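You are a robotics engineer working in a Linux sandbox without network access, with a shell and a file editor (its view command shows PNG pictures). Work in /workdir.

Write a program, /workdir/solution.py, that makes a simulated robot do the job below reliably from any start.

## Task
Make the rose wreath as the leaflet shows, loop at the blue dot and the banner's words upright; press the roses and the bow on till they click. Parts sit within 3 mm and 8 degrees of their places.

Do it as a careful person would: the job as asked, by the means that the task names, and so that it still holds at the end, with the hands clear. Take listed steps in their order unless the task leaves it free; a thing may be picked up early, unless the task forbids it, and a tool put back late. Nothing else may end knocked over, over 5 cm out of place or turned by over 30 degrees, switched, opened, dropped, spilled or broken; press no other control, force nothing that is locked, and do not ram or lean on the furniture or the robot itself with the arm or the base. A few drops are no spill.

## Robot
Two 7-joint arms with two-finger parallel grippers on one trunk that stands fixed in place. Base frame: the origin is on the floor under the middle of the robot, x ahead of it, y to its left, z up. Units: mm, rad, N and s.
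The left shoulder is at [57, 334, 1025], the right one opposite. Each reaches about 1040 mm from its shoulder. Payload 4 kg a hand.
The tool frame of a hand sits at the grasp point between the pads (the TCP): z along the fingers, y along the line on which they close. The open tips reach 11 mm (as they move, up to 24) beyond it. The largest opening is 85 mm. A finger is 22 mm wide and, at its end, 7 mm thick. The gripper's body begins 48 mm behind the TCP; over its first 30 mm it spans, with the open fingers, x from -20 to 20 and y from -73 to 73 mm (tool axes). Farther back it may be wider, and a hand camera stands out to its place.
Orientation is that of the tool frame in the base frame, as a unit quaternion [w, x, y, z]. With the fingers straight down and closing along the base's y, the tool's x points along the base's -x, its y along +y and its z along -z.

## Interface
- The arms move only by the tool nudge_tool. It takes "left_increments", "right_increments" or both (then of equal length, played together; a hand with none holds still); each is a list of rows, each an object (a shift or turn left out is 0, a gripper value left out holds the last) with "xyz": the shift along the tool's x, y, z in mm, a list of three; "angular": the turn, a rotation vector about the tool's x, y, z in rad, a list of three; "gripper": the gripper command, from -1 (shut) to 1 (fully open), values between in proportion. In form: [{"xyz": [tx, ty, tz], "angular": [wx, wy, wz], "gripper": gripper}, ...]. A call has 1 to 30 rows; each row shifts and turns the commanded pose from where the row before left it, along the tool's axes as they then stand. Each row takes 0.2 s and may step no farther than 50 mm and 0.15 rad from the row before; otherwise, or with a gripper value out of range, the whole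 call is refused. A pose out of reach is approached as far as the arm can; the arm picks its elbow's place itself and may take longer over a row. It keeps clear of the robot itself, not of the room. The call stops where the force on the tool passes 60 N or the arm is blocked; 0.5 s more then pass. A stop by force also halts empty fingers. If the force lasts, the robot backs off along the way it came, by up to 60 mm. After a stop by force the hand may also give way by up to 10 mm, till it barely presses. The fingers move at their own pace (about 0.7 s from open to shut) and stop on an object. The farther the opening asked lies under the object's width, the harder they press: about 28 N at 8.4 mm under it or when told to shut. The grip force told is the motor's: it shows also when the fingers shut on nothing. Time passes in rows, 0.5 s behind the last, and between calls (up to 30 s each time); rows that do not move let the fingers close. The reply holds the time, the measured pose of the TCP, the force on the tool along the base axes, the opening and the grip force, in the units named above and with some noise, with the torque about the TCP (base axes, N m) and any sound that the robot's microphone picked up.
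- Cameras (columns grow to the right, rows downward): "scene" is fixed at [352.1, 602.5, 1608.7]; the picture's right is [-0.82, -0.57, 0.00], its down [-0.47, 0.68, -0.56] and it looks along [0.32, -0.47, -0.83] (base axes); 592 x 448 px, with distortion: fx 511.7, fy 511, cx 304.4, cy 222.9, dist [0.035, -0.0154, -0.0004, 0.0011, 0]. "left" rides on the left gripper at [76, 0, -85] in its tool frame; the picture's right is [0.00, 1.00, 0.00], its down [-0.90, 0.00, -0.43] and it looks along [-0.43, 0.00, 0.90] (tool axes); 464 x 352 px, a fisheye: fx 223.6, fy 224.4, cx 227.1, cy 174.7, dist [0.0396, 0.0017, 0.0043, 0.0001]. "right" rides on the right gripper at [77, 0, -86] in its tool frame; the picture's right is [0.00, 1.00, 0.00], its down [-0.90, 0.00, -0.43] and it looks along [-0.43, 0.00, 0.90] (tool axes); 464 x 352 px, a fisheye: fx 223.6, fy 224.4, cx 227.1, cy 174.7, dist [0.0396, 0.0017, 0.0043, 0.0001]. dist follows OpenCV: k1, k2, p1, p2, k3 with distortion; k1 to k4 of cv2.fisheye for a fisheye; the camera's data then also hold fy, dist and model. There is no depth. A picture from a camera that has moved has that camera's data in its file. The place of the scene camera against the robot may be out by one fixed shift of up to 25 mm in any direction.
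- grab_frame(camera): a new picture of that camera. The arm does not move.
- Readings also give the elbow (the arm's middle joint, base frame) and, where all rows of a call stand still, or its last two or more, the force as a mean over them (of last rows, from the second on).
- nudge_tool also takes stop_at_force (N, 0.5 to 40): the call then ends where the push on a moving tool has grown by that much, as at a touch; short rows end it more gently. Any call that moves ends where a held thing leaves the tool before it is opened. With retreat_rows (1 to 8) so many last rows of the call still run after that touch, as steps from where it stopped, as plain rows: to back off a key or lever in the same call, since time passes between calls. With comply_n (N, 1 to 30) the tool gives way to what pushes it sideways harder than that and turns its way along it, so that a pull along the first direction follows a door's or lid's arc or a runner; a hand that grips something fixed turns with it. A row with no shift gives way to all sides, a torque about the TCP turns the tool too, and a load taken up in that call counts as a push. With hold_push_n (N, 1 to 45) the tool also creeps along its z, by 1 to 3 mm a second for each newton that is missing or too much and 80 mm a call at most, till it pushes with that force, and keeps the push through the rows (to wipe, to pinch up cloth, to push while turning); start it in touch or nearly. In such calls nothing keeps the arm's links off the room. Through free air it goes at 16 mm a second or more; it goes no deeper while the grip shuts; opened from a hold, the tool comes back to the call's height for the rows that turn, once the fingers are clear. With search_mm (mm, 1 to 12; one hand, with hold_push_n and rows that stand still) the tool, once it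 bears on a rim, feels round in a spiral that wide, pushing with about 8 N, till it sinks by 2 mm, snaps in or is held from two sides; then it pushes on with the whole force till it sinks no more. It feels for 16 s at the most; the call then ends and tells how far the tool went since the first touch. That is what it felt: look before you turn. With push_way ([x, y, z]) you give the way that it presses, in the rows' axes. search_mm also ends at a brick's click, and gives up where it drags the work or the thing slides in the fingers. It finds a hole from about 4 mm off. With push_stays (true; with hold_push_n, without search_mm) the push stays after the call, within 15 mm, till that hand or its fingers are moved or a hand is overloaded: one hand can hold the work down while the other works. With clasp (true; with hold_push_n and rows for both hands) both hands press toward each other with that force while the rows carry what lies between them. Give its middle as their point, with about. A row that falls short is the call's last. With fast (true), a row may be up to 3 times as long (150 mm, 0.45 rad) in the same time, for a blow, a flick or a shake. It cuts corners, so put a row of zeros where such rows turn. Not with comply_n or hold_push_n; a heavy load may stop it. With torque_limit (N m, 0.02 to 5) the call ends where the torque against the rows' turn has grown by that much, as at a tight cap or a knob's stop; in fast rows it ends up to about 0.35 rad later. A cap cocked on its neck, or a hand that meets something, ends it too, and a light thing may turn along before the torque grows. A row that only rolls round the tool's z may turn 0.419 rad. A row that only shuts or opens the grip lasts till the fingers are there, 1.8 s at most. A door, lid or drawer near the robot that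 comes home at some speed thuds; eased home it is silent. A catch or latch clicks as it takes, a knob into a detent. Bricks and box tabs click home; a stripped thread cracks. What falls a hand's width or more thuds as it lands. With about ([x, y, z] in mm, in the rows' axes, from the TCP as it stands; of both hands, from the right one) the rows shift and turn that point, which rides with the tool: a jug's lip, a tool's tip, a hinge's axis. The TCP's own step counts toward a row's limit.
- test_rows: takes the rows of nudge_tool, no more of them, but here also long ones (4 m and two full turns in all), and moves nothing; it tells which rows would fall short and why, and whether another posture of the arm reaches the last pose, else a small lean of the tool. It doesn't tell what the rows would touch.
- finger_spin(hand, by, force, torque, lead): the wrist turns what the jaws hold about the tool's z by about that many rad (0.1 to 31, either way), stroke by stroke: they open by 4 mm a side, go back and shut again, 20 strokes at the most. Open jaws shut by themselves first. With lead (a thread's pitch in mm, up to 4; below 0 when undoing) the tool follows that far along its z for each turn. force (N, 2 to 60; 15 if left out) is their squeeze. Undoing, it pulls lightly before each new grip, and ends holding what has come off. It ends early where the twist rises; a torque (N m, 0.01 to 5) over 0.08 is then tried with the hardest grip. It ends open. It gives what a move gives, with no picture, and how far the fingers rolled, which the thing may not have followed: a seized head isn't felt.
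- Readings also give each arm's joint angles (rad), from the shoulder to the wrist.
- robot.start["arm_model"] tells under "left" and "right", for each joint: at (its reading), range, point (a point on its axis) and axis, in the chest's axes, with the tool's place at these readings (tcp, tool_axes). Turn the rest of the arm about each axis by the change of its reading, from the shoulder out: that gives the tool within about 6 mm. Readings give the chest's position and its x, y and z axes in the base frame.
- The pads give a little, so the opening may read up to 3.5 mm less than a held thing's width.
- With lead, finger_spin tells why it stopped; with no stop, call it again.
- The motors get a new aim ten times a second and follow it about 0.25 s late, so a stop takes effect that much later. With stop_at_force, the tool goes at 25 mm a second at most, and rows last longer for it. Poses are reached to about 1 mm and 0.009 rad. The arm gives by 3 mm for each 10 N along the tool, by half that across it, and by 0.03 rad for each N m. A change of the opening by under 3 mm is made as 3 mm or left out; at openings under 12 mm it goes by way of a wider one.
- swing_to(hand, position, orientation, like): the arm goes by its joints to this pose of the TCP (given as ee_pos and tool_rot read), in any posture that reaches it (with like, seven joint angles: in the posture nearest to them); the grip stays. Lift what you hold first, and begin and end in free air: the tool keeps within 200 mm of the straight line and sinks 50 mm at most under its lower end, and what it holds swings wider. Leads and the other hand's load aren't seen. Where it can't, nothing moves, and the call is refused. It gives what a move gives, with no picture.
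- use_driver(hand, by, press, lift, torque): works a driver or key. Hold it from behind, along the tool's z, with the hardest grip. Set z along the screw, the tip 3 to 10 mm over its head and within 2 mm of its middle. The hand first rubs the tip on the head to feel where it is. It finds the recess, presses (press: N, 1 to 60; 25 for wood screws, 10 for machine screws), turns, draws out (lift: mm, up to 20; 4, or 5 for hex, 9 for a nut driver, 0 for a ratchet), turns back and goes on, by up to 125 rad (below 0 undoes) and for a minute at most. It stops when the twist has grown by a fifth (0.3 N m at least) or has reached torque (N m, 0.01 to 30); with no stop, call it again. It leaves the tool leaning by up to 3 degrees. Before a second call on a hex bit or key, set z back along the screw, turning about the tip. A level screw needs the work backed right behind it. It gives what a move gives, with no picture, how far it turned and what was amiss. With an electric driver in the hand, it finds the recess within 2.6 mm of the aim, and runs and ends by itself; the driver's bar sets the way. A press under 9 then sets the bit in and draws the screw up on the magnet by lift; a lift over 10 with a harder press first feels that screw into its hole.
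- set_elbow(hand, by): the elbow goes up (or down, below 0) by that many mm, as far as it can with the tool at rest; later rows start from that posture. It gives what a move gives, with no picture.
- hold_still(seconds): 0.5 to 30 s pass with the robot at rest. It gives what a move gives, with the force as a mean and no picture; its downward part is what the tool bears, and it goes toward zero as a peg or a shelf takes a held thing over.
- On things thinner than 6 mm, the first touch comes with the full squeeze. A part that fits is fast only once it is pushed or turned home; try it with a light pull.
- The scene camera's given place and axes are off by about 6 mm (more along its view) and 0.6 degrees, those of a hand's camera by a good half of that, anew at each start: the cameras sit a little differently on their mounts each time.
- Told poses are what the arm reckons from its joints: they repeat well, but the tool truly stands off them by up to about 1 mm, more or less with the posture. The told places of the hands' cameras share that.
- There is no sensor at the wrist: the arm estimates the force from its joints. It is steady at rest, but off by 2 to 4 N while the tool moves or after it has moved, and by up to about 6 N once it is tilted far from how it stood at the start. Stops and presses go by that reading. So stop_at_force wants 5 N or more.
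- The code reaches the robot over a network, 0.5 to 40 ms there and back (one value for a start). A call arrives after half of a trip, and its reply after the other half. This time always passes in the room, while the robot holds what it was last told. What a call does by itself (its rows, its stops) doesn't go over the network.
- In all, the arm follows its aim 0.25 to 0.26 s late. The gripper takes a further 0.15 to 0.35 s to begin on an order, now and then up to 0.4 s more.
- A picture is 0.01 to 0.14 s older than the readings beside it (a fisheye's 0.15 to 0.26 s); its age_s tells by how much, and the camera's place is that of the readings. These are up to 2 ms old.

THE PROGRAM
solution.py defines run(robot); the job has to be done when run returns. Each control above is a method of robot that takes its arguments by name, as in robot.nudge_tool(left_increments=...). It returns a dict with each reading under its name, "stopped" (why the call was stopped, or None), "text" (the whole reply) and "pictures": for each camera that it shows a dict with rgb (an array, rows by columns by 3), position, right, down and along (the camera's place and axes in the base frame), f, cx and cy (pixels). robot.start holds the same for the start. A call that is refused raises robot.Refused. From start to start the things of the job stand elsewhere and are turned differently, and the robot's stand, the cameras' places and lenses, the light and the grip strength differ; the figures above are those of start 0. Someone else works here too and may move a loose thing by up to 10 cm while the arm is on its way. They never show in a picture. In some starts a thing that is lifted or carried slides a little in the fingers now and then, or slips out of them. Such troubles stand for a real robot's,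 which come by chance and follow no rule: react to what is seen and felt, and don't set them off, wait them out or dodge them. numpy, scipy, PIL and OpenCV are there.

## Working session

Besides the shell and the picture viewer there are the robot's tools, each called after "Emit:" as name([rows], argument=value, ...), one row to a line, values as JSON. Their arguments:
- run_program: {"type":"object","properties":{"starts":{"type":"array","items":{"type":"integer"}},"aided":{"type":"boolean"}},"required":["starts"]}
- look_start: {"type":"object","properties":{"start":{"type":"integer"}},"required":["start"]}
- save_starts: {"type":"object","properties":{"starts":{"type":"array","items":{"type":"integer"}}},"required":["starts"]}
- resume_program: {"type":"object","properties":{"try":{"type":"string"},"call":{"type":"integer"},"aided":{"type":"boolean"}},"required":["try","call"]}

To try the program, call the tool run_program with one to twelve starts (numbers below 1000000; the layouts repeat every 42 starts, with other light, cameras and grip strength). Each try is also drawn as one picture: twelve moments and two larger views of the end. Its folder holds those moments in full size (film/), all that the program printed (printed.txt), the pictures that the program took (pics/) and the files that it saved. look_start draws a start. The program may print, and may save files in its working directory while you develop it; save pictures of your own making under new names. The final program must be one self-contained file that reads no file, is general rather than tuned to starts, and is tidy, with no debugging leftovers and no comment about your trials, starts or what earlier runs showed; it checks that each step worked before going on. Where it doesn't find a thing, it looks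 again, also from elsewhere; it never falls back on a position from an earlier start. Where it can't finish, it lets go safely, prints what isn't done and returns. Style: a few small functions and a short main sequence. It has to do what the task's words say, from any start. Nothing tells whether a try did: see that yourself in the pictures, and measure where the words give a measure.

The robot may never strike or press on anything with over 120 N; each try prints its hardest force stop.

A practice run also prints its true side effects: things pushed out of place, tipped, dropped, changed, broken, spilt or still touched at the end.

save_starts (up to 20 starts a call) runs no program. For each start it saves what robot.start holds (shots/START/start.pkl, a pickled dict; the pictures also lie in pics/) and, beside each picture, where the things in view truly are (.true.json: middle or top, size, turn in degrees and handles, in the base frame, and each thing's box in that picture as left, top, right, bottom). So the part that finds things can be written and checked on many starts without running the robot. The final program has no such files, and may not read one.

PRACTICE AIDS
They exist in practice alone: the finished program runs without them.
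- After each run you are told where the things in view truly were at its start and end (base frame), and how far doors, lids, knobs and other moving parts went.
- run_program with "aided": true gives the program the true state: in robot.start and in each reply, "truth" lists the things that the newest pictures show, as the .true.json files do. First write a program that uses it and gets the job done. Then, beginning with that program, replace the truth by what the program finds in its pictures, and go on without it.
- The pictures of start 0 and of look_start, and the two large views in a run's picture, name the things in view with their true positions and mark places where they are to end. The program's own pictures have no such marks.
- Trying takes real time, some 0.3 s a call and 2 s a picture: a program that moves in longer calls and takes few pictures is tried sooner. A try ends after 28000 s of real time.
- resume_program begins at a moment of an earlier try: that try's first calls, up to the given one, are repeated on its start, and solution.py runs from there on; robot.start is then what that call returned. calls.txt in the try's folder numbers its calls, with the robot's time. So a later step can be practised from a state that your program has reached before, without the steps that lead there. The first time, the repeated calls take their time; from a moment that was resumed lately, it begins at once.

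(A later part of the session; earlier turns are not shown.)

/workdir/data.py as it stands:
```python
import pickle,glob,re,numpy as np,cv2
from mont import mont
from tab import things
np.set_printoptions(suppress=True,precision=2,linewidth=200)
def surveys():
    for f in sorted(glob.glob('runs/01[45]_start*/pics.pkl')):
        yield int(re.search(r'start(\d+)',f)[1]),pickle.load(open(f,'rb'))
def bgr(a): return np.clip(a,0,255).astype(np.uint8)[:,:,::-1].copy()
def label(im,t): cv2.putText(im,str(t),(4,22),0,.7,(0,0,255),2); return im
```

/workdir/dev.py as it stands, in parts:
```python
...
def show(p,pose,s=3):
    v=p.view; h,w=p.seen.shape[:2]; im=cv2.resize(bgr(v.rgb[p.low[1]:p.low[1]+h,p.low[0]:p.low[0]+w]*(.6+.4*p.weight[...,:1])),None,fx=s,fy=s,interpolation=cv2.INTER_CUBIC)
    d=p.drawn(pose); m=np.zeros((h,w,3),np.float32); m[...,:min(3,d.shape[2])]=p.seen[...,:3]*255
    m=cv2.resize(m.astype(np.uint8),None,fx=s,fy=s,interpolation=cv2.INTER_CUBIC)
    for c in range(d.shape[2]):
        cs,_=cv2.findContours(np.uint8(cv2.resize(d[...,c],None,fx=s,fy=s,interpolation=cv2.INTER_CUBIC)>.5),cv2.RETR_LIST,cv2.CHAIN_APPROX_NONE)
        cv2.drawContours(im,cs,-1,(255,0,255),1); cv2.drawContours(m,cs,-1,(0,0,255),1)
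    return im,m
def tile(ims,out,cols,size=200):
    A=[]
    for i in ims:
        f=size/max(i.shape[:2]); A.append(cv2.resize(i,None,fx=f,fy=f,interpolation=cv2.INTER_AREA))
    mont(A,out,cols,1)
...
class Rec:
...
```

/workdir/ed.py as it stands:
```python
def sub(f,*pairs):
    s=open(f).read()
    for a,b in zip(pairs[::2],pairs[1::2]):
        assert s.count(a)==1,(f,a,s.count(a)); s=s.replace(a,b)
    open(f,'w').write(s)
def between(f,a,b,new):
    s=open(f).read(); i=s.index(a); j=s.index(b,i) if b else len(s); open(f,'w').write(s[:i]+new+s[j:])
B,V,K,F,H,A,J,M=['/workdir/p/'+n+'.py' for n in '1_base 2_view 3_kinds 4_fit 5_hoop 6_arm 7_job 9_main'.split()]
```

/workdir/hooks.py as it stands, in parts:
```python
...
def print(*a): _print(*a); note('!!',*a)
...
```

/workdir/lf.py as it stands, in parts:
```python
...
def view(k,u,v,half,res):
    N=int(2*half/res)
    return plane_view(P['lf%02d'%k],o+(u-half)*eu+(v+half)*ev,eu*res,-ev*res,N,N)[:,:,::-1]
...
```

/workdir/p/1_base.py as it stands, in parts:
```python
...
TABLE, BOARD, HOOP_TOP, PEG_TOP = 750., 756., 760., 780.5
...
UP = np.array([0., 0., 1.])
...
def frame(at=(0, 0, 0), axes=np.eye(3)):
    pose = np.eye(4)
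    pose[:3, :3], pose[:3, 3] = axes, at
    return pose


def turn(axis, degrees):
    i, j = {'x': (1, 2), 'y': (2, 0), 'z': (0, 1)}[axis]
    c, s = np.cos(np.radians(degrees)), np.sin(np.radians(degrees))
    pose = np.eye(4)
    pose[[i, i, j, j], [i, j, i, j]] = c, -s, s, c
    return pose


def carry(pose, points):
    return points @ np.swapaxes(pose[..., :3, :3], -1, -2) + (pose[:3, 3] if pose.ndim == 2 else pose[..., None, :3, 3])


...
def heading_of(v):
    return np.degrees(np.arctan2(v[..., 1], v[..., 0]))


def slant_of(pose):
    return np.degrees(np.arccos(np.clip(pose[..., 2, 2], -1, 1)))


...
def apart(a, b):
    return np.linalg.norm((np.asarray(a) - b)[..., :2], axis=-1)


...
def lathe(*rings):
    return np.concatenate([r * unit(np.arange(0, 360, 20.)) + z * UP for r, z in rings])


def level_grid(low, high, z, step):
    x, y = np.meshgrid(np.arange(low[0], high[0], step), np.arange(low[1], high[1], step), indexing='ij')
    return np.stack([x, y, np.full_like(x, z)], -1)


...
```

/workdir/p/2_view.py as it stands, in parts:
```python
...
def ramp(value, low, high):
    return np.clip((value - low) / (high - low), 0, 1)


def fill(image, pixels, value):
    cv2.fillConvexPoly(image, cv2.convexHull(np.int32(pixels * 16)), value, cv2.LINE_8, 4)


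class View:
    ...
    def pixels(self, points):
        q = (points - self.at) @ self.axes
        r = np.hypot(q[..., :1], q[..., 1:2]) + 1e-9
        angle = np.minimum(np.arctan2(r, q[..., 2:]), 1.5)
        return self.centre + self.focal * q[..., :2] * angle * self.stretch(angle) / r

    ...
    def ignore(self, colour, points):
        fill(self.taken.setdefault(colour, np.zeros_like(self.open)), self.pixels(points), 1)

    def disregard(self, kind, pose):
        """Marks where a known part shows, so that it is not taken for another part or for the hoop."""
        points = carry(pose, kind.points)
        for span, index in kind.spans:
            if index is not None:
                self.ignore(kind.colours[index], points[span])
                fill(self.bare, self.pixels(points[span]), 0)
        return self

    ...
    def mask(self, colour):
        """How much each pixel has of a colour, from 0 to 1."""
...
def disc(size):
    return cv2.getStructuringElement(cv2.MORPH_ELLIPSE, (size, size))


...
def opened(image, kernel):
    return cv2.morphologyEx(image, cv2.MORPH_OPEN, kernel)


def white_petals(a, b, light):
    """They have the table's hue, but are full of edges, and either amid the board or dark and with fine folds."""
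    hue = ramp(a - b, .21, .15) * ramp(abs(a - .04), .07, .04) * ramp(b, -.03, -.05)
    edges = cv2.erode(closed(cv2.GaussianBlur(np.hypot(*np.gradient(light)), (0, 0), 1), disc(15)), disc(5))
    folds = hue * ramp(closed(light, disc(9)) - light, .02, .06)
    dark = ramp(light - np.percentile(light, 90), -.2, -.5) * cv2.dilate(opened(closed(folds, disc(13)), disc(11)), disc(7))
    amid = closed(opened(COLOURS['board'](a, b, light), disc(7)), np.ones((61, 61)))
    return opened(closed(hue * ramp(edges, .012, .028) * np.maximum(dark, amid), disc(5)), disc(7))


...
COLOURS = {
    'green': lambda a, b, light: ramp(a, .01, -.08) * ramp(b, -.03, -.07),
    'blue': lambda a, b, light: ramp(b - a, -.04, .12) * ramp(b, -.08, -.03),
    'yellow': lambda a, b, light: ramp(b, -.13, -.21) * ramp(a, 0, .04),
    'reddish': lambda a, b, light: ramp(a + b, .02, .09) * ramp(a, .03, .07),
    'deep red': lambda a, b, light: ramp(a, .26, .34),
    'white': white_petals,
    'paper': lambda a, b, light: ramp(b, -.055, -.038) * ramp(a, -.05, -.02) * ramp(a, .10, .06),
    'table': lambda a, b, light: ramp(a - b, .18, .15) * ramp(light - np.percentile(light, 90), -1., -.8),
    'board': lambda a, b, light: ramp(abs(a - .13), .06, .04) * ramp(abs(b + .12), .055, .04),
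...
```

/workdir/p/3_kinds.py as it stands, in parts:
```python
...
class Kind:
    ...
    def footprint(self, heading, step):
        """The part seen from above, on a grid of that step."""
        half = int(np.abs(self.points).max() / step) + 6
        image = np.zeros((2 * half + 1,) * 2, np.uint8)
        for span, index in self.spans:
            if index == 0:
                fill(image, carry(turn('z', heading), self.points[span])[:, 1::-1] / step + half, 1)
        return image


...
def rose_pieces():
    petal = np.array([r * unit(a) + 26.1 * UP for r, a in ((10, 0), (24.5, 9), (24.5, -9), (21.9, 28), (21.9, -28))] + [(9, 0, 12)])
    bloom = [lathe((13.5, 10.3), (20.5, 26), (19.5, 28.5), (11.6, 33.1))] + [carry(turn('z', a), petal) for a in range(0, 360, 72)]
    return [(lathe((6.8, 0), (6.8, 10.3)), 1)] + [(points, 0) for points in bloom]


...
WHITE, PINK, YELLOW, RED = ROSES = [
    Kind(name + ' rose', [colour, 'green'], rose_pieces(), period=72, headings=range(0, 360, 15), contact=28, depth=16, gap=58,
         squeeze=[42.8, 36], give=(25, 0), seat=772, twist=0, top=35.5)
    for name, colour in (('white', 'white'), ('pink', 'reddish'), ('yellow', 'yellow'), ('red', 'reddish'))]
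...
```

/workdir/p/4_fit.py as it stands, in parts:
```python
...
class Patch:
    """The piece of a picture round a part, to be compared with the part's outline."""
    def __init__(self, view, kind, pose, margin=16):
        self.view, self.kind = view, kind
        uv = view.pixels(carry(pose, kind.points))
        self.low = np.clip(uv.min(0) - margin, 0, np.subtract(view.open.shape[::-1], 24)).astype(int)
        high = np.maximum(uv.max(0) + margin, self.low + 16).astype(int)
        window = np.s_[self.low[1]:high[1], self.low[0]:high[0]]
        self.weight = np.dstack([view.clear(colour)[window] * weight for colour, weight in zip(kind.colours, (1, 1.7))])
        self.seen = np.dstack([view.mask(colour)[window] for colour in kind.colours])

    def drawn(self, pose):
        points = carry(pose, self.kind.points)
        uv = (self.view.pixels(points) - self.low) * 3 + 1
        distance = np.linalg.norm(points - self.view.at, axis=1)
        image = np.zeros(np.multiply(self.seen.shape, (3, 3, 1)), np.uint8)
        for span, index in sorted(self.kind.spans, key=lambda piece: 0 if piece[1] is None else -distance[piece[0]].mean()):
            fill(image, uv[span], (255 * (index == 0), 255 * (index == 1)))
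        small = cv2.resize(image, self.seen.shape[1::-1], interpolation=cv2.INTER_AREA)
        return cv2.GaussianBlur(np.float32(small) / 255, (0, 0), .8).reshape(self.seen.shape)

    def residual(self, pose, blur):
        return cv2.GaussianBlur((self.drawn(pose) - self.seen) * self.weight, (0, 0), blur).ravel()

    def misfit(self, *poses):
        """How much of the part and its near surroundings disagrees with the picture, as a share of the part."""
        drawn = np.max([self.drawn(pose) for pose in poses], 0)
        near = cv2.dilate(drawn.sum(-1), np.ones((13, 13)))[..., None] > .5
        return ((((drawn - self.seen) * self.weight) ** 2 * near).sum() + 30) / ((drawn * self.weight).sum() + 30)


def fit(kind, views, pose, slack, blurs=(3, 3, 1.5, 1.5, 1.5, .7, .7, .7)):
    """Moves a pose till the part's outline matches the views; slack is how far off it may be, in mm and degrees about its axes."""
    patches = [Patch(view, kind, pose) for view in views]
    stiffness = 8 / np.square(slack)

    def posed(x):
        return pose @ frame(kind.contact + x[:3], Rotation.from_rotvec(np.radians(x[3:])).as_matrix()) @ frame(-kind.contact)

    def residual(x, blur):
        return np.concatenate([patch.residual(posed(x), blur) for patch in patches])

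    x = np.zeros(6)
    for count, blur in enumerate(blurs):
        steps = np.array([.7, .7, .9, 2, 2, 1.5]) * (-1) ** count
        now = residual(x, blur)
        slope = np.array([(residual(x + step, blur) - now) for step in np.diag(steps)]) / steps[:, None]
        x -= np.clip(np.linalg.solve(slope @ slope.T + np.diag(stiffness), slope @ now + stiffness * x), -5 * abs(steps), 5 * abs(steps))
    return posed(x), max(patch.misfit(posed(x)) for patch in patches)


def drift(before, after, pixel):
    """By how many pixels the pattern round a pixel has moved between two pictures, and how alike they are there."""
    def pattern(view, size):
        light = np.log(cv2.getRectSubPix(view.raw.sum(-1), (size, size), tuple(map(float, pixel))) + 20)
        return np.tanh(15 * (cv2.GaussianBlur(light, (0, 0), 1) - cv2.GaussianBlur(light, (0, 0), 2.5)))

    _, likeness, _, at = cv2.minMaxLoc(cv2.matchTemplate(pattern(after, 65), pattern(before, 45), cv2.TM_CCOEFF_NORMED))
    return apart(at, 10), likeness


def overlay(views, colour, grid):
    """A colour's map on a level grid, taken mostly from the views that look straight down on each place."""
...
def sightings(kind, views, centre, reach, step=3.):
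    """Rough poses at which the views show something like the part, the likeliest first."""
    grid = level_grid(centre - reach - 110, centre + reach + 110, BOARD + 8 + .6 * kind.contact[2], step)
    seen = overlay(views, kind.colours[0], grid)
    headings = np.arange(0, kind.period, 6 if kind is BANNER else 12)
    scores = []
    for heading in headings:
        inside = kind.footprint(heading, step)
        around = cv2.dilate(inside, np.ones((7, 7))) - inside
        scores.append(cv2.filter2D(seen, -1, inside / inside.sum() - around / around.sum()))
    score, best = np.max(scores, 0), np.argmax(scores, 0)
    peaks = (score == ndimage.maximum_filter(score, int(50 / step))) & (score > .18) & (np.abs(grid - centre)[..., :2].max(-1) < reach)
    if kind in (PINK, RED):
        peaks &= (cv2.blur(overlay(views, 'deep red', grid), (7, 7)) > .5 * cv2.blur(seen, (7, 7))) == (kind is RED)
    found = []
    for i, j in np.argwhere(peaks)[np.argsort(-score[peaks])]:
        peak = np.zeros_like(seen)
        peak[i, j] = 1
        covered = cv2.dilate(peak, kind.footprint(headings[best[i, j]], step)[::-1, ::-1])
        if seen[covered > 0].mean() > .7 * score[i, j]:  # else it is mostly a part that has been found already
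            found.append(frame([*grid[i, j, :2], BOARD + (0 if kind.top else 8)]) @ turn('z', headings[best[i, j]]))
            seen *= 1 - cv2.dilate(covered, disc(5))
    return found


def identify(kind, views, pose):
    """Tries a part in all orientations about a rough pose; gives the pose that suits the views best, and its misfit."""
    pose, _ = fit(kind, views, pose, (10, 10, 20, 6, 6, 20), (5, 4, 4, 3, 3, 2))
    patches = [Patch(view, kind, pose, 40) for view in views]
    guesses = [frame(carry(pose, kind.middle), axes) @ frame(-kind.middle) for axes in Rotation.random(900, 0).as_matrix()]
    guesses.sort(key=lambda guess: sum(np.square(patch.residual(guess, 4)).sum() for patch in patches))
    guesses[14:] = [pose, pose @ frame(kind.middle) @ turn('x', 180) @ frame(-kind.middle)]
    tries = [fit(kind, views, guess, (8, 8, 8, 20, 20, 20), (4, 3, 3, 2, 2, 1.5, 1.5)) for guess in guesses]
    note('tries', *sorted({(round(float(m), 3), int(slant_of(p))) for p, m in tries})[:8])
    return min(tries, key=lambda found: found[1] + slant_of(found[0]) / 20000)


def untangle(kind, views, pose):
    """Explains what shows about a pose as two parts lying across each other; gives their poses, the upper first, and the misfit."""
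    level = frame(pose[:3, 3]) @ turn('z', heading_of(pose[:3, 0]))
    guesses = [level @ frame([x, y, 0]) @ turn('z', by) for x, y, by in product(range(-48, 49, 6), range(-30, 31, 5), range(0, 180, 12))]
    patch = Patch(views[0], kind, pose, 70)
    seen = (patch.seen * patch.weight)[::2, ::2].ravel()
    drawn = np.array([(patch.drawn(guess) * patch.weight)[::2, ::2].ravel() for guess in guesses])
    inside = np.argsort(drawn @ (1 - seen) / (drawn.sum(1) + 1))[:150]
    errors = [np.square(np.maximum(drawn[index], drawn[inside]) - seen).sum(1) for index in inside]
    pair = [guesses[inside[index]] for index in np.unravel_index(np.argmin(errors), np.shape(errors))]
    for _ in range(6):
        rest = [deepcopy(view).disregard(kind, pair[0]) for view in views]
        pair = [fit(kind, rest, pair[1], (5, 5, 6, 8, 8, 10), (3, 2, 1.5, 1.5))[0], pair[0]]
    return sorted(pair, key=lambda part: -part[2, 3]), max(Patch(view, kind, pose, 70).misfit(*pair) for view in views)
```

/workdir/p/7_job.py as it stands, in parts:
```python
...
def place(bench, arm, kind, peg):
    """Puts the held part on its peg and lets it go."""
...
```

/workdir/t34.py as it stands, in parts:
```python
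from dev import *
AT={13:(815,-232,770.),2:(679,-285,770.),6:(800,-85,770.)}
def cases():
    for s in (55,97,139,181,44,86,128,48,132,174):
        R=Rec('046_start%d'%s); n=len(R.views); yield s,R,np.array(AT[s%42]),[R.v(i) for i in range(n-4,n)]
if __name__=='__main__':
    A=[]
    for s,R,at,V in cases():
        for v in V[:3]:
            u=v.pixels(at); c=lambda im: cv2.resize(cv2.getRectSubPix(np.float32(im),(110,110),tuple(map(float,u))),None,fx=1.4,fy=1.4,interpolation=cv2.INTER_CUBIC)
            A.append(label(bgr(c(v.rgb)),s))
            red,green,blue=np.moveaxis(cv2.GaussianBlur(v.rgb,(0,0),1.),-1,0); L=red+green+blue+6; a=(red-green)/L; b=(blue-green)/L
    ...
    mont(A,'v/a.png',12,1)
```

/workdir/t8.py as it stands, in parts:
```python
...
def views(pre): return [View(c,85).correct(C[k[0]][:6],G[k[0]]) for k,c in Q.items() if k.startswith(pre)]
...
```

View /workdir/v/a.png

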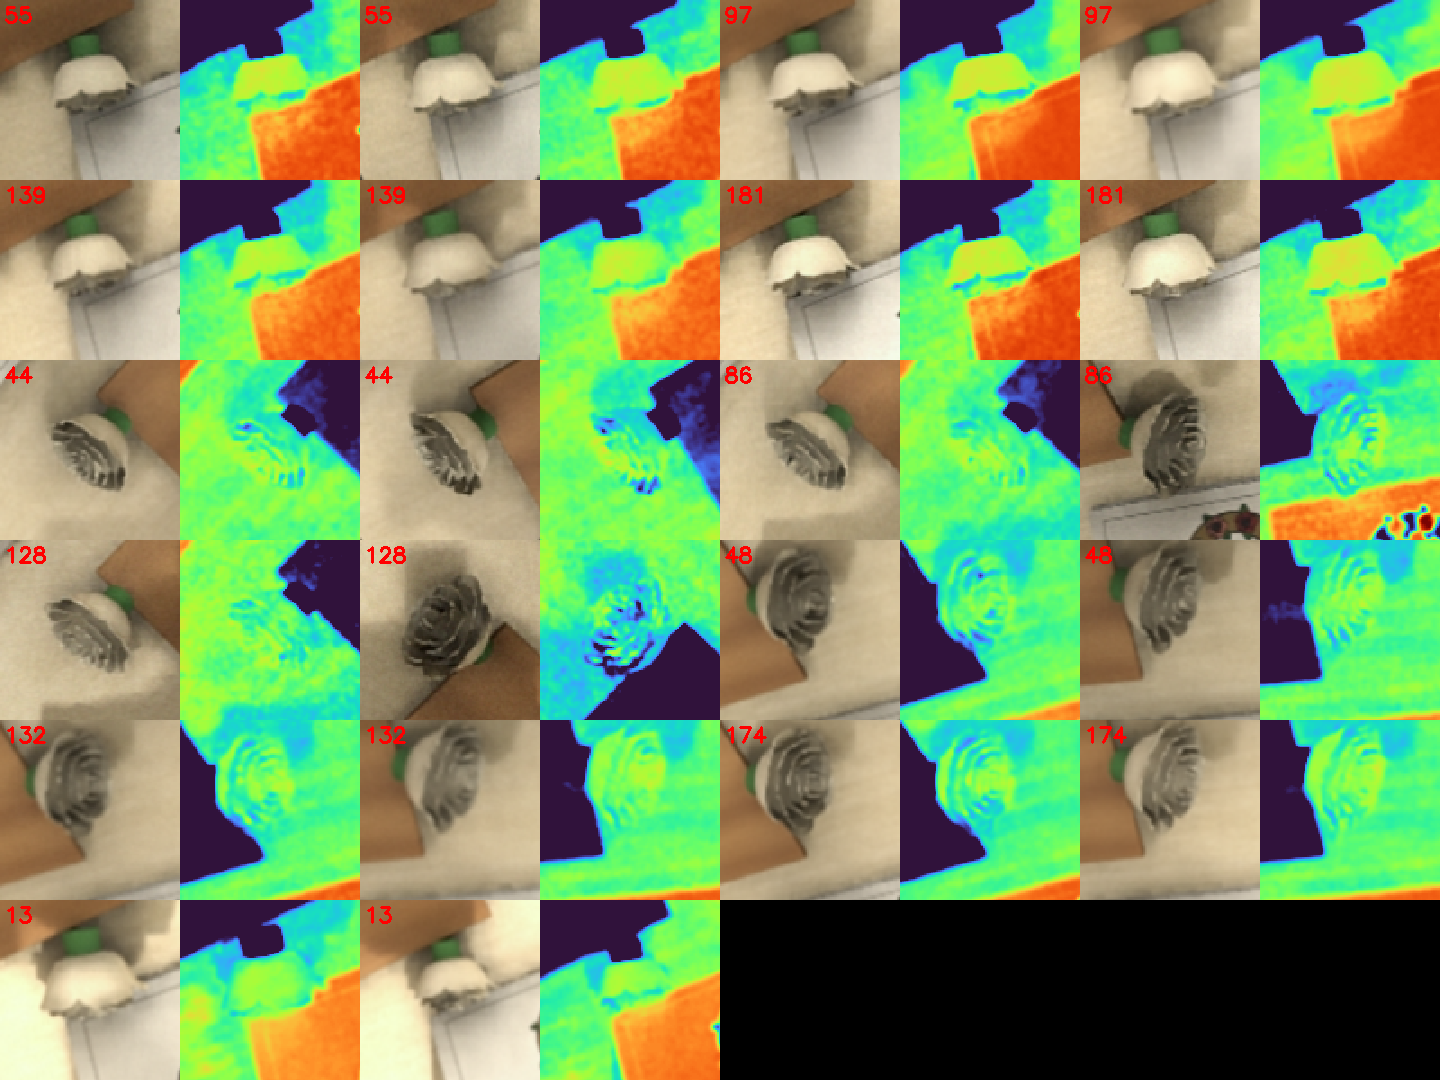

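```bash
cd /workdir; cp -r p p_045; python - <<'E'
from ed import *
sub(K,'''    bloom = [lathe((13.5, 10.3), (20.5, 26), (19.5, 28.5), (11.6, 33.1))] + [carry(turn('z', a), petal) for a in range(0, 360, 72)]
    return [(lathe((6.8, 0), (6.8, 10.3)), 1)] + [(points, 0) for points in bloom]
''','''    outside = [lathe((13.5, 10.3), (20.5, 26))] + [carry(turn('z', a), petal) for a in range(0, 360, 72)]
    return [(lathe((6.8, 0), (6.8, 10.3)), 1), (lathe((20.5, 26), (19.5, 28.5), (11.6, 33.1)), 0)] + [(points, 2) for points in outside]
''',
"            if index == 0:\n","            if index in (0, 2):\n")
sub(V,"self.ignore(kind.colours[index], points[span])","self.ignore(kind.colours[index % 2], points[span])",
"""    hue = ramp(a - b, .21, .15) * ramp(abs(a - .04), .07, .04) * ramp(b, -.03, -.05)
""","""    hue = COLOURS['pale'](a, b, light)
""",
"    'white': white_petals,\n","    'white': white_petals,\n    'pale': lambda a, b, light: ramp(a - b, .21, .15) * ramp(abs(a - .04), .07, .04) * ramp(b, -.03, -.05),\n")
between(F,"        self.seen = np.dstack(","def drift(",'''        self.seen = np.dstack([view.mask(colour)[window] for colour in kind.colours])
        self.pale = view.mask('pale')[window] * (kind is WHITE)

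    def drawn(self, pose):
        """The part's colours at a pose, and where its smooth outside shows."""
        points = carry(pose, self.kind.points)
        uv = (self.view.pixels(points) - self.low) * 3 + 1
        distance = np.linalg.norm(points - self.view.at, axis=1)
        image = np.zeros((*np.multiply(self.pale.shape, 3), 3), np.uint8)
        for span, index in sorted(self.kind.spans, key=lambda piece: 0 if piece[1] is None else -distance[piece[0]].mean()):
            fill(image, uv[span], (255 * (index in (0, 2)), 255 * (index == 1), 255 * (index == 2)))
        small = cv2.GaussianBlur(np.float32(cv2.resize(image, self.pale.shape[::-1], interpolation=cv2.INTER_AREA)) / 255, (0, 0), .8)
        return small[..., :self.seen.shape[2]], small[..., 2]

    def difference(self, drawn, outside):
        """The outside of a white rose cannot be told from the table, so anything pale may be that."""
        seen = self.seen.copy()
        seen[..., 0] = np.maximum(seen[..., 0], .8 * outside * self.pale)
        return (drawn - seen) * self.weight

    def residual(self, pose, blur):
        return cv2.GaussianBlur(self.difference(*self.drawn(pose)), (0, 0), blur).ravel()

    def misfit(self, *poses):
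        """How much of the part and its near surroundings disagrees with the picture, as a share of the part."""
        drawn, outside = (np.max(images, 0) for images in zip(*map(self.drawn, poses)))
        near = cv2.dilate(drawn.sum(-1), np.ones((13, 13)))[..., None] > .5
        return ((self.difference(drawn, outside) ** 2 * near).sum() + 30) / ((drawn * self.weight).sum() + 30)


def fit(kind, views, pose, slack, blurs=(3, 3, 1.5, 1.5, 1.5, .7, .7, .7)):
    """Moves a pose till the part's outline matches the views; slack is how far off it may be, in mm and degrees about its axes."""
    patches = [Patch(view, kind, pose) for view in views]
    stiffness = 8 / np.square(slack)

    def posed(x):
        return pose @ frame(kind.contact + x[:3], Rotation.from_rotvec(np.radians(x[3:])).as_matrix()) @ frame(-kind.contact)

    def residual(x, blur):
        sunk = max(0, TABLE - 2 - carry(posed(x), kind.points)[:, 2].min())
        return np.concatenate([patch.residual(posed(x), blur) for patch in patches] + [[2 * len(views) * sunk]])

    x = np.zeros(6)
    for count, blur in enumerate(blurs):
        steps = np.array([.7, .7, .9, 2, 2, 1.5]) * (-1) ** count
        now = residual(x, blur)
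        slope = np.array([(residual(x + step, blur) - now) for step in np.diag(steps)]) / steps[:, None]
        x -= np.clip(np.linalg.solve(slope @ slope.T + np.diag(stiffness), slope @ now + stiffness * x), -5 * abs(steps), 5 * abs(steps))
    return posed(x), max(patch.misfit(posed(x)) for patch in patches)


''')
sub(F,'''    seen = overlay(views, kind.colours[0], grid)
''','''    seen = overlay(views, kind.colours[0], grid)
    if kind is WHITE:  # of one that lies on its side, little but the stalk may stand out
        seen = np.maximum(seen, .4 * cv2.dilate(opened(overlay(views, 'green', grid), disc(3)), disc(int(36 / step))))
''',
'''    guesses.sort(key=''','''    guesses += tipped_roses(views, carry(pose, kind.middle)) if kind in ROSES else []
    guesses.sort(key=''',
'''def identify(''','''def tipped_roses(views, near):
    """The ways in which a rose can lie on its side with its stalk at the greenest spot near a place."""
    grid = level_grid(near - 40, near + 40, BOARD + 4, 1.)
    green = cv2.GaussianBlur(overlay(views, 'green', grid), (0, 0), 4)
    stalk = grid[np.unravel_index(green.argmax(), green.shape)]
    return [frame(stalk) @ turn('z', heading) @ turn('y', 60) @ frame(-4 * UP) for heading in range(0, 360, 10)]


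def identify(''',
"drawn = np.array([(patch.drawn(guess) * patch.weight)","drawn = np.array([(patch.drawn(guess)[0] * patch.weight)")
sub('dev.py','d=p.drawn(pose);','d=p.drawn(pose)[0];')
E
cat > t36.py <<'E'
from t34 import *
import time
def note(*a): pass
import dev; dev.note=note
C=[(s,at,V,[R.v(i) for i in range(len(R.views)-30,len(R.views)) if i>8 and R.views[i]['opening']>80][:4]) for s,R,at,V in cases()]
R=Rec('044_start13'); C.append((13,np.array(AT[13]),[R.v(i) for i in (99,100,101,102)],[R.v(i) for i in (106,107,108,109)]))
A=[]
for s,at,V,S in C:
    L=sightings(WHITE,S,at+[-150,-100,0],420); rank=[i for i,l in enumerate(L) if apart(l[:3,3],at)<60]
    near=sightings(WHITE,V[:1],at,130,2.); near=min(near,key=lambda p:apart(p[:3,3],at))
    p,m=fit(WHITE,V[:1],near,(8,8,6,6,6,20),(4,3,3,2,2)); t=time.time()
    q,m2=identify(WHITE,V,p)
    print(s,len(L),rank,'first %.2f'%m,carry(q,WHITE.contact).round(1),'slant %.0f head %.0f low %.1f m %.2f'%(slant_of(q),heading_of(q[:3,2]),carry(q,WHITE.points)[:,2].min(),m2),'%.1fs'%(time.time()-t))
    for v in V[:2]: im,mm=show(Patch(v,WHITE,q),q); A+=[label(im,s),mm]
tile(A,'v/a.png',8,170)
E
python t36.py
```

```text
55 14 [4] first 0.42 [ 811.3 -240.1  771.4] slant 72 head -44 low 747.7 m 0.20 4.1s
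97 13 [2] first 0.44 [ 814.4 -236.9  770.7] slant 69 head -32 low 747.5 m 0.16 4.5s
139 14 [2] first 0.30 [ 815.4 -233.2  774.6] slant 66 head -19 low 751.4 m 0.13 4.6s
181 15 [2] first 0.74 [ 817.6 -227.8  772.3] slant 70 head -3 low 748.7 m 0.19 4.5s
44 19 [6] first 0.37 [ 679.4 -279.9  769.8] slant 58 head 86 low 749.0 m 0.20 4.1s
86 19 [9] first 0.48 [ 673.4 -280.   770.2] slant 61 head 101 low 747.8 m 0.34 4.7s
128 23 [11] first 0.50 [ 676.7 -279.7  771.1] slant 54 head 94 low 749.2 m 0.28 4.6s
48 21 [1] first 0.17 [769.1 -83.4 786.3] slant 52 head -124 low 763.7 m 0.19 4.5s
132 18 [1] first 0.17 [776.1 -78.6 775.2] slant 58 head 96 low 753.7 m 0.21 4.9s
174 17 [1] first 0.18 [777.2 -78.3 773.1] slant 61 head 95 low 750.9 m 0.21 5.0s
13 12 [7] first 0.39 [ 815.1 -236.9  771.5] slant 65 head -30 low 748.6 m 0.28 4.4s
```

View /workdir/v/a.png

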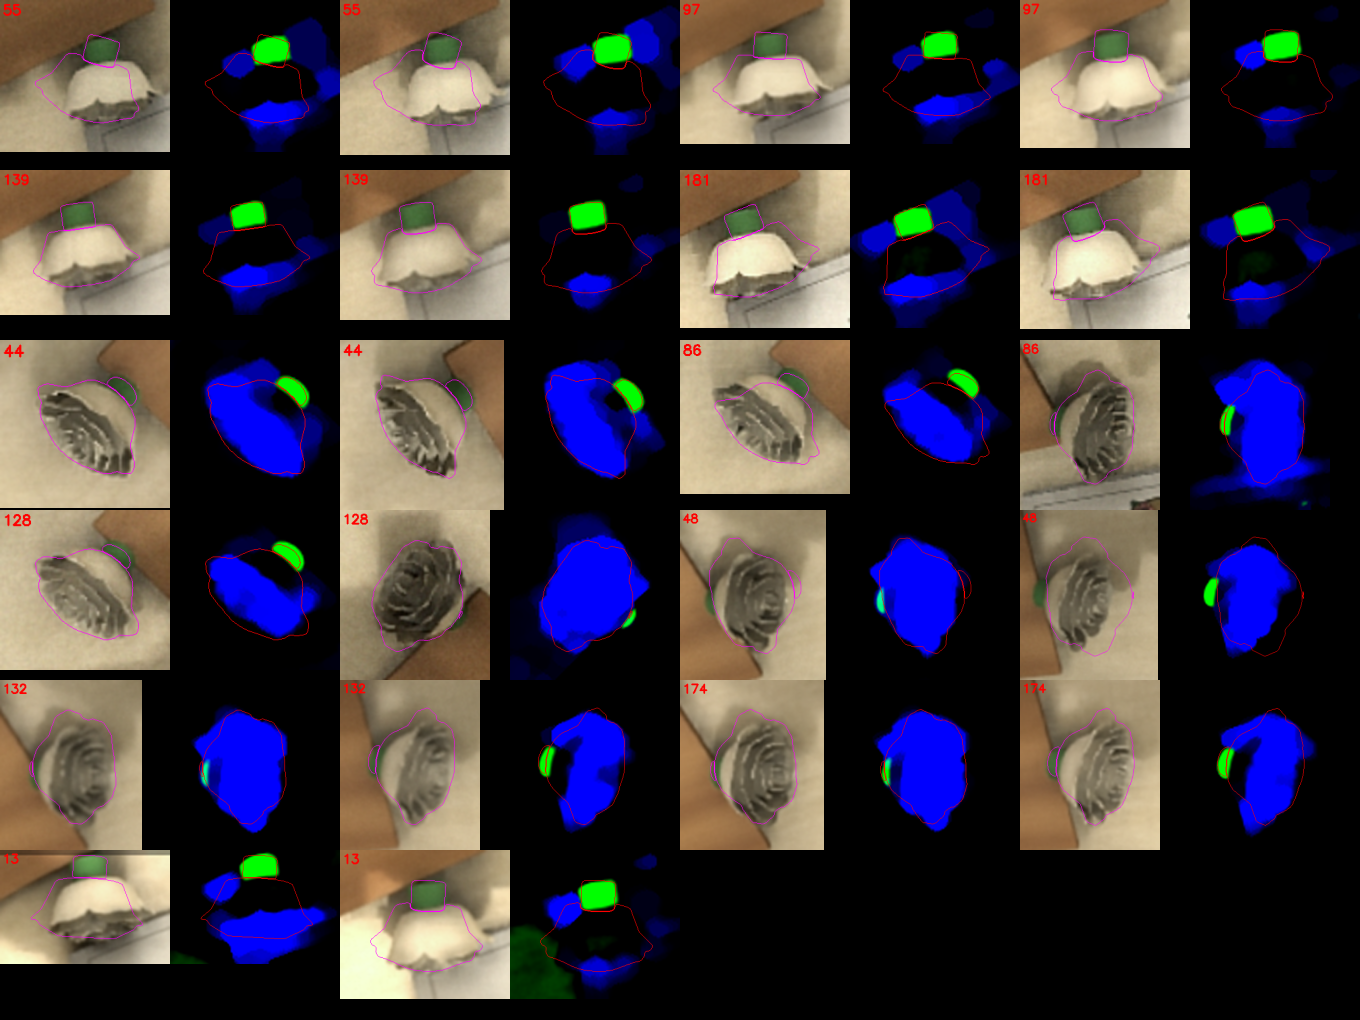

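```bash
cd /workdir && ls && wc -l p/*.py && cat p/1_base.py p/2_view.py p/3_kinds.py
```

```text
base0.py
bowhull.npy
build.sh
cal.pkl
cal32.pkl
cal32b.pkl
calib0.py
cam.py
crops.py
data.py
dev.py
ed.py
ex.py
exp2.py
exp_tail.py
exp_w.py
fitbow.py
hooks.py
hull.py
lf.py
lg.sh
log.txt
mkexp.sh
mont.py
ov.py
p
p_045
pics
reach.py
runs
shots
solution.py
src
st.py
start0
t1.py
t10.py
t11.py
t12.py
t13.py
t14.py
t15.py
t16.py
t17.py
t18.py
t19.py
t2.py
t20.py
t21.py
t22.py
t23.py
t24.py
t25.py
t26.py
t27.py
t28.py
t29.py
t3.py
t30.py
t31.py
t32.py
t33.py
t34.py
t35.py
t36.py
t4.py
t5.py
t6.py
t7.py
t8.py
t9.py
tab.py
v
vf.py
vv.py
  105 p/1_base.py
  124 p/2_view.py
   83 p/3_kinds.py
  146 p/4_fit.py
  140 p/5_hoop.py
  166 p/6_arm.py
  586 p/7_job.py
   15 p/9_main.py
 1365 total
from contextlib import suppress
from copy import deepcopy
from functools import cache
from itertools import product

import cv2
import numpy as np
from scipy import ndimage
from scipy.optimize import least_squares
from scipy.spatial.transform import Rotation

TABLE, BOARD, HOOP_TOP, PEG_TOP = 750., 756., 760., 780.5
HOOP_OUT, HOOP_IN, PEG_CIRCLE, DOT = 114., 70.8, 92., 11.7
SHOULDER = {'left': np.array([60., 330., 1025.]), 'right': np.array([60., -330., 1025.])}
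UP = np.array([0., 0., 1.])
DOWN = np.diag([-1., 1., -1.])
ELBOW_UP = [-.4, .5, -.9, 1.5, .4, 1.4, 2.5]
CAMERA_AT = np.array([76.8, 0., -85.5])
CAMERA_AXES = Rotation.from_euler('zy', [90, -25.485], degrees=True).as_matrix()


class Trouble(Exception):
    """A step did not go as expected."""


# ---------------------------------------------------------------- geometry

def frame(at=(0, 0, 0), axes=np.eye(3)):
    pose = np.eye(4)
    pose[:3, :3], pose[:3, 3] = axes, at
    return pose


def turn(axis, degrees):
    i, j = {'x': (1, 2), 'y': (2, 0), 'z': (0, 1)}[axis]
    c, s = np.cos(np.radians(degrees)), np.sin(np.radians(degrees))
    pose = np.eye(4)
    pose[[i, i, j, j], [i, j, i, j]] = c, -s, s, c
    return pose


def carry(pose, points):
    return points @ np.swapaxes(pose[..., :3, :3], -1, -2) + (pose[:3, 3] if pose.ndim == 2 else pose[..., None, :3, 3])


def raised(pose, by):
    return frame(by * UP) @ pose


def tool_pose(at, heading, tilt=0, lean=0):
    """Fingers down, turned to a heading, tilted about their closing line and leant across it."""
    return frame(at) @ turn('z', heading) @ turn('y', -tilt) @ turn('x', lean) @ frame(axes=DOWN)


def unit(degrees):
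    a = np.radians(degrees)
    return np.stack([np.cos(a), np.sin(a), 0 * a], -1)


def heading_of(v):
    return np.degrees(np.arctan2(v[..., 1], v[..., 0]))


def slant_of(pose):
    return np.degrees(np.arccos(np.clip(pose[..., 2, 2], -1, 1)))


def wrapped(degrees, period=360):
    return (degrees + period / 2) % period - period / 2


def angle_between(a, b):
    return np.degrees(np.arccos(np.clip(((a * b)[..., :3, :3].sum((-1, -2)) - 1) / 2, -1, 1)))


def apart(a, b):
    return np.linalg.norm((np.asarray(a) - b)[..., :2], axis=-1)


def box(xs, ys, zs):
    return np.array(list(product(xs, ys, zs)), float)


def lathe(*rings):
    return np.concatenate([r * unit(np.arange(0, 360, 20.)) + z * UP for r, z in rings])


def level_grid(low, high, z, step):
    x, y = np.meshgrid(np.arange(low[0], high[0], step), np.arange(low[1], high[1], step), indexing='ij')
    return np.stack([x, y, np.full_like(x, z)], -1)


def tip_reach(opening):
    return np.interp(opening, [0, 16, 30, 44, 60, 85], [24.1, 24.3, 23.6, 22.1, 18.9, 10.8])


def finger_pieces(opening):
    """Convex pieces that hold the fingers, in the tool frame."""
    y, z = opening / 2, tip_reach(opening)
    one = [box((-11, 11), (y, y + 7), (z - 38, z)),
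           np.r_[box((-8, 8), (y + 6, y + 12), (z - 7,)), box((-13, 13), (y + 4, y + 19), (z - 44,))],
           np.r_[box((-15, 15), (y + 3, y + 36), (z - 46,)), box((-19, 19), (7, 52 + y / 2), (-72,))]]
    return one + [piece * [1, -1, 1] for piece in one]


# ---------------------------------------------------------------- pictures

def ramp(value, low, high):
    return np.clip((value - low) / (high - low), 0, 1)


def fill(image, pixels, value):
    cv2.fillConvexPoly(image, cv2.convexHull(np.int32(pixels * 16)), value, cv2.LINE_8, 4)


class View:
    """One picture of a hand camera, with the means to go between pixels and places."""

    def __init__(self, picture, opening):
        self.raw = picture['rgb'].astype(np.float32)
        self.focal = np.array([picture['f'], picture['fy']])
        self.centre = np.array([picture['cx'], picture['cy']])
        self.dist, self.opening = picture['dist'], opening
        axes = np.array([picture['right'], picture['down'], picture['along']]).T
        self.tool = frame(picture['position'], Rotation.from_matrix(axes @ CAMERA_AXES.T).as_matrix()) @ frame(-CAMERA_AT)
        self.correct(np.zeros(6), np.ones(3))

    def mount(self, error):
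        """Applies the error of the camera's mount: three shifts in mm and three turns in 1/100 rad."""
        self.at = carry(self.tool, CAMERA_AT + error[:3])
        self.axes = self.tool[:3, :3] @ Rotation.from_rotvec(error[3:] / 100).as_matrix() @ CAMERA_AXES
        return self

    def correct(self, error, gains):
        self.mount(error)
        self.rgb, self.masks, self.taken = self.raw * np.float32(gains), {}, {}
        v, u = np.indices(self.raw.shape[:2])
        hidden = np.uint8((np.hypot(u - self.centre[0], v - self.centre[1]) > 240) | (v > 305))
        for piece in finger_pieces(self.opening):
            fill(hidden, self.pixels(carry(self.tool, piece)), 1)
        hidden[[0, -1]] = hidden[:, [0, -1]] = 1
        self.open = np.float32(1 - cv2.dilate(hidden, np.ones((5, 5))))
        self.bare = self.open.copy()
        return self

    def stretch(self, angle):
        return np.polyval([*self.dist[::-1], 1], angle * angle)

    def pixels(self, points):
        q = (points - self.at) @ self.axes
        r = np.hypot(q[..., :1], q[..., 1:2]) + 1e-9
        angle = np.minimum(np.arctan2(r, q[..., 2:]), 1.5)
        return self.centre + self.focal * q[..., :2] * angle * self.stretch(angle) / r

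    def on_level(self, pixels, z):
        q = (pixels - self.centre) / self.focal
        angle = r = np.hypot(q[..., :1], q[..., 1:]) + 1e-9
        for _ in range(5):
            angle = r / self.stretch(angle)
        ray = np.concatenate([q / r * np.sin(angle), np.cos(angle)], -1) @ self.axes.T
        return self.at + ray * (z - self.at[2]) / ray[..., 2:]

    def sample(self, image, points):
        uv = np.float32(self.pixels(points))
        flat = uv.reshape(-1, uv.shape[-2], 2)
        return cv2.remap(image, flat[..., 0], flat[..., 1], cv2.INTER_LINEAR).reshape(uv.shape[:-1] + image.shape[2:])

    def ignore(self, colour, points):
        fill(self.taken.setdefault(colour, np.zeros_like(self.open)), self.pixels(points), 1)

    def disregard(self, kind, pose):
        """Marks where a known part shows, so that it is not taken for another part or for the hoop."""
        points = carry(pose, kind.points)
        for span, index in kind.spans:
            if index is not None:
                self.ignore(kind.colours[index % 2], points[span])
                fill(self.bare, self.pixels(points[span]), 0)
        return self

    def clear(self, colour):
        """Where a colour can tell something of a loose part."""
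        return self.open * (1 - cv2.dilate(self.taken.get(colour, 0 * self.open), disc(7)))

    def mask(self, colour):
        """How much each pixel has of a colour, from 0 to 1."""
        if colour not in self.masks:
            red, green, blue = np.moveaxis(cv2.GaussianBlur(self.rgb, (0, 0), .7), -1, 0)
            light = red + green + blue + 6
            self.masks[colour] = np.float32(COLOURS[colour]((red - green) / light, (blue - green) / light, np.log(light)))
        return self.masks[colour]


def disc(size):
    return cv2.getStructuringElement(cv2.MORPH_ELLIPSE, (size, size))


def closed(image, kernel):
    return cv2.morphologyEx(image, cv2.MORPH_CLOSE, kernel)


def opened(image, kernel):
    return cv2.morphologyEx(image, cv2.MORPH_OPEN, kernel)


def white_petals(a, b, light):
    """They have the table's hue, but are full of edges, and either amid the board or dark and with fine folds."""
    hue = COLOURS['pale'](a, b, light)
    edges = cv2.erode(closed(cv2.GaussianBlur(np.hypot(*np.gradient(light)), (0, 0), 1), disc(15)), disc(5))
    folds = hue * ramp(closed(light, disc(9)) - light, .02, .06)
    dark = ramp(light - np.percentile(light, 90), -.2, -.5) * cv2.dilate(opened(closed(folds, disc(13)), disc(11)), disc(7))
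    amid = closed(opened(COLOURS['board'](a, b, light), disc(7)), np.ones((61, 61)))
    return opened(closed(hue * ramp(edges, .012, .028) * np.maximum(dark, amid), disc(5)), disc(7))


# a and b are the shares by which red and blue exceed green, light is the logarithm of the brightness
COLOURS = {
    'green': lambda a, b, light: ramp(a, .01, -.08) * ramp(b, -.03, -.07),
    'blue': lambda a, b, light: ramp(b - a, -.04, .12) * ramp(b, -.08, -.03),
    'yellow': lambda a, b, light: ramp(b, -.13, -.21) * ramp(a, 0, .04),
    'reddish': lambda a, b, light: ramp(a + b, .02, .09) * ramp(a, .03, .07),
    'deep red': lambda a, b, light: ramp(a, .26, .34),
    'white': white_petals,
    'pale': lambda a, b, light: ramp(a - b, .21, .15) * ramp(abs(a - .04), .07, .04) * ramp(b, -.03, -.05),
    'paper': lambda a, b, light: ramp(b, -.055, -.038) * ramp(a, -.05, -.02) * ramp(a, .10, .06),
    'table': lambda a, b, light: ramp(a - b, .18, .15) * ramp(light - np.percentile(light, 90), -1., -.8),
    'board': lambda a, b, light: ramp(abs(a - .13), .06, .04) * ramp(abs(b + .12), .055, .04),
}


# ---------------------------------------------------------------- the parts

class Kind:
    """A sort of part. Its frame has the origin under its hole, z up and y along the line on which the fingers close.

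    pieces: convex point sets, each with the index of its colour (None for a hole)
    period: the turn after which it looks the same; headings: the turns at which it can be held or put on
    contact, depth: how high it is held and how far the finger tips go past that
    gap, squeeze: the opening to come down with, and the widest and narrowest one to close to
    give: a tilt and a lean of the hand against the part that are still comfortable
    spots: where else it can be pinched, along its y or z, to be moved or stood up; stand: what it is laid out on
    seat, twist: its height on the wreath and its turn from the peg's radius; top: where it is pressed, if it clicks
    """

    def __init__(self, name, colours, pieces, *, period, headings, contact, depth, gap, squeeze, give, seat, twist,
                 spots=(), stand=(), top=None):
        self.name, self.colours, self.period, self.headings = name, colours, period, headings
        self.contact, self.depth, self.gap, self.squeeze, self.give = contact * UP, depth, gap, squeeze, give
        self.seat, self.twist, self.spots, self.stand, self.top = seat, twist, spots, stand, top
        self.points = np.concatenate([points for points, _ in pieces])
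        self.middle = (self.points.min(0) + self.points.max(0)) / 2
        ends = np.cumsum([0] + [len(points) for points, _ in pieces])
        self.spans = [(slice(a, b), index) for a, b, (_, index) in zip(ends, ends[1:], pieces)]

    def footprint(self, heading, step):
        """The part seen from above, on a grid of that step."""
        half = int(np.abs(self.points).max() / step) + 6
        image = np.zeros((2 * half + 1,) * 2, np.uint8)
        for span, index in self.spans:
            if index in (0, 2):
                fill(image, carry(turn('z', heading), self.points[span])[:, 1::-1] / step + half, 1)
        return image


def banner_pieces():
    strips = [(box((x, x + 20.5), (-14, 14), (0, 3)), 0) for x in np.arange(-102.5, 102, 20.5)]
    return strips + [(lathe((3.5, 1.5)) + (x, 0, 0), None) for x in (-90.6, 90.6)]


def loop_pieces():
    ring = [np.array([r * unit(a + b) + (32.6, 0, z) for b in (0, 30) for r in (8, 13.1) for z in (.7, 2.7)]) for a in range(0, 360, 30)]
    return [(points, 0) for points in [lathe((7.7, 0), (7.7, 10.6)), box((6, 22), (-5, 5), (.7, 2.7))] + ring]


def leaf_pieces():
    blade = np.array([(x, side * y, 6.4) for x, y in ((6, 2), (18.4, 10.8), (28.2, 8.7), (40, 0)) for side in (-1, 1)])
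    return [(lathe((7.5, 0), (7.5, 7.4)), 0), (blade, 0), (blade * [-1, 1, 1], 0)]


def rose_pieces():
    petal = np.array([r * unit(a) + 26.1 * UP for r, a in ((10, 0), (24.5, 9), (24.5, -9), (21.9, 28), (21.9, -28))] + [(9, 0, 12)])
    outside = [lathe((13.5, 10.3), (20.5, 26))] + [carry(turn('z', a), petal) for a in range(0, 360, 72)]
    return [(lathe((6.8, 0), (6.8, 10.3)), 1), (lathe((20.5, 26), (19.5, 28.5), (11.6, 33.1)), 0)] + [(points, 2) for points in outside]


def bow_pieces():
    t = np.linspace(0, np.pi, 9)
    edge = np.c_[29.6 * np.sin(t), 4.5 + 7.1 * np.sin(t), 15.8 + 9.3 * np.sin(2 * t) * np.abs(np.sin(t)) ** 1.2]
    half = [np.r_[edge[i:i + 2], edge[i:i + 2] * [1, -1, 1]] for i in range(8)]
    half.append(carry(turn('z', 23), np.r_[box((-5, 6), (0,), (11.6,)), box((-5, 6), (-34,), (7.7,))]))
    ribbon = half + [points * [-1, 1, 1] for points in half] + [box((-5.6, 5.6), (-7.2, 7.2), (11, 22.6))]
    return [(lathe((6.8, 0), (6.8, 10.3)), 1)] + [(points, 0) for points in ribbon]


PIN = lathe((6.5, 0), (2.5, 14))
BANNER = Kind('banner', ['paper'], banner_pieces(), period=180, headings=[0], contact=1.5, depth=6, gap=45, squeeze=[26],
              give=(14, 3), seat=760, twist=-90, stand=box((-49, -41, 41, 49), range(-20, 21, 10), (0,)))
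LOOP = Kind('loop', ['blue'], loop_pieces(), period=360, headings=[0], contact=6.5, depth=4.5, gap=30, squeeze=[0],
            give=(14, 3), seat=760, twist=0, spots=[(0, 0, 5), (32, 0, 2)], stand=np.r_[PIN, box((29, 36), (-16, 0, 16), (0,))])
LEAF = Kind('leaf pair', ['green'], leaf_pieces(), period=180, headings=[0, 180], contact=4.5, depth=3.5, gap=30, squeeze=[0],
            give=(14, 3), seat=763, twist=20, spots=[(0, 0, 4), (22, 0, 6), (-22, 0, 6)], stand=PIN)
BOW = Kind('bow', ['blue', 'green'], bow_pieces(), period=360, headings=[0], contact=18, depth=5, gap=34, squeeze=[20, 12],
           give=(12, 5), seat=772, twist=-90, spots=[(0, 0, 11)], top=25)
WHITE, PINK, YELLOW, RED = ROSES = [
    Kind(name + ' rose', [colour, 'green'], rose_pieces(), period=72, headings=range(0, 360, 15), contact=28, depth=16, gap=58,
         squeeze=[42.8, 36], give=(25, 0), seat=772, twist=0, top=35.5)
    for name, colour in (('white', 'white'), ('pink', 'reddish'), ('yellow', 'yellow'), ('red', 'reddish'))]

# The leaflet's steps; pegs count anticlockwise from the blue dot.
STEPS = ([(BANNER, 0), (LOOP, 0)] + [(LEAF, peg) for peg in range(1, 9)]
         + [(WHITE, 1), (WHITE, 6), (PINK, 2), (PINK, 5), (YELLOW, 3), (YELLOW, 8), (RED, 4), (RED, 7), (BOW, 0)])
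```

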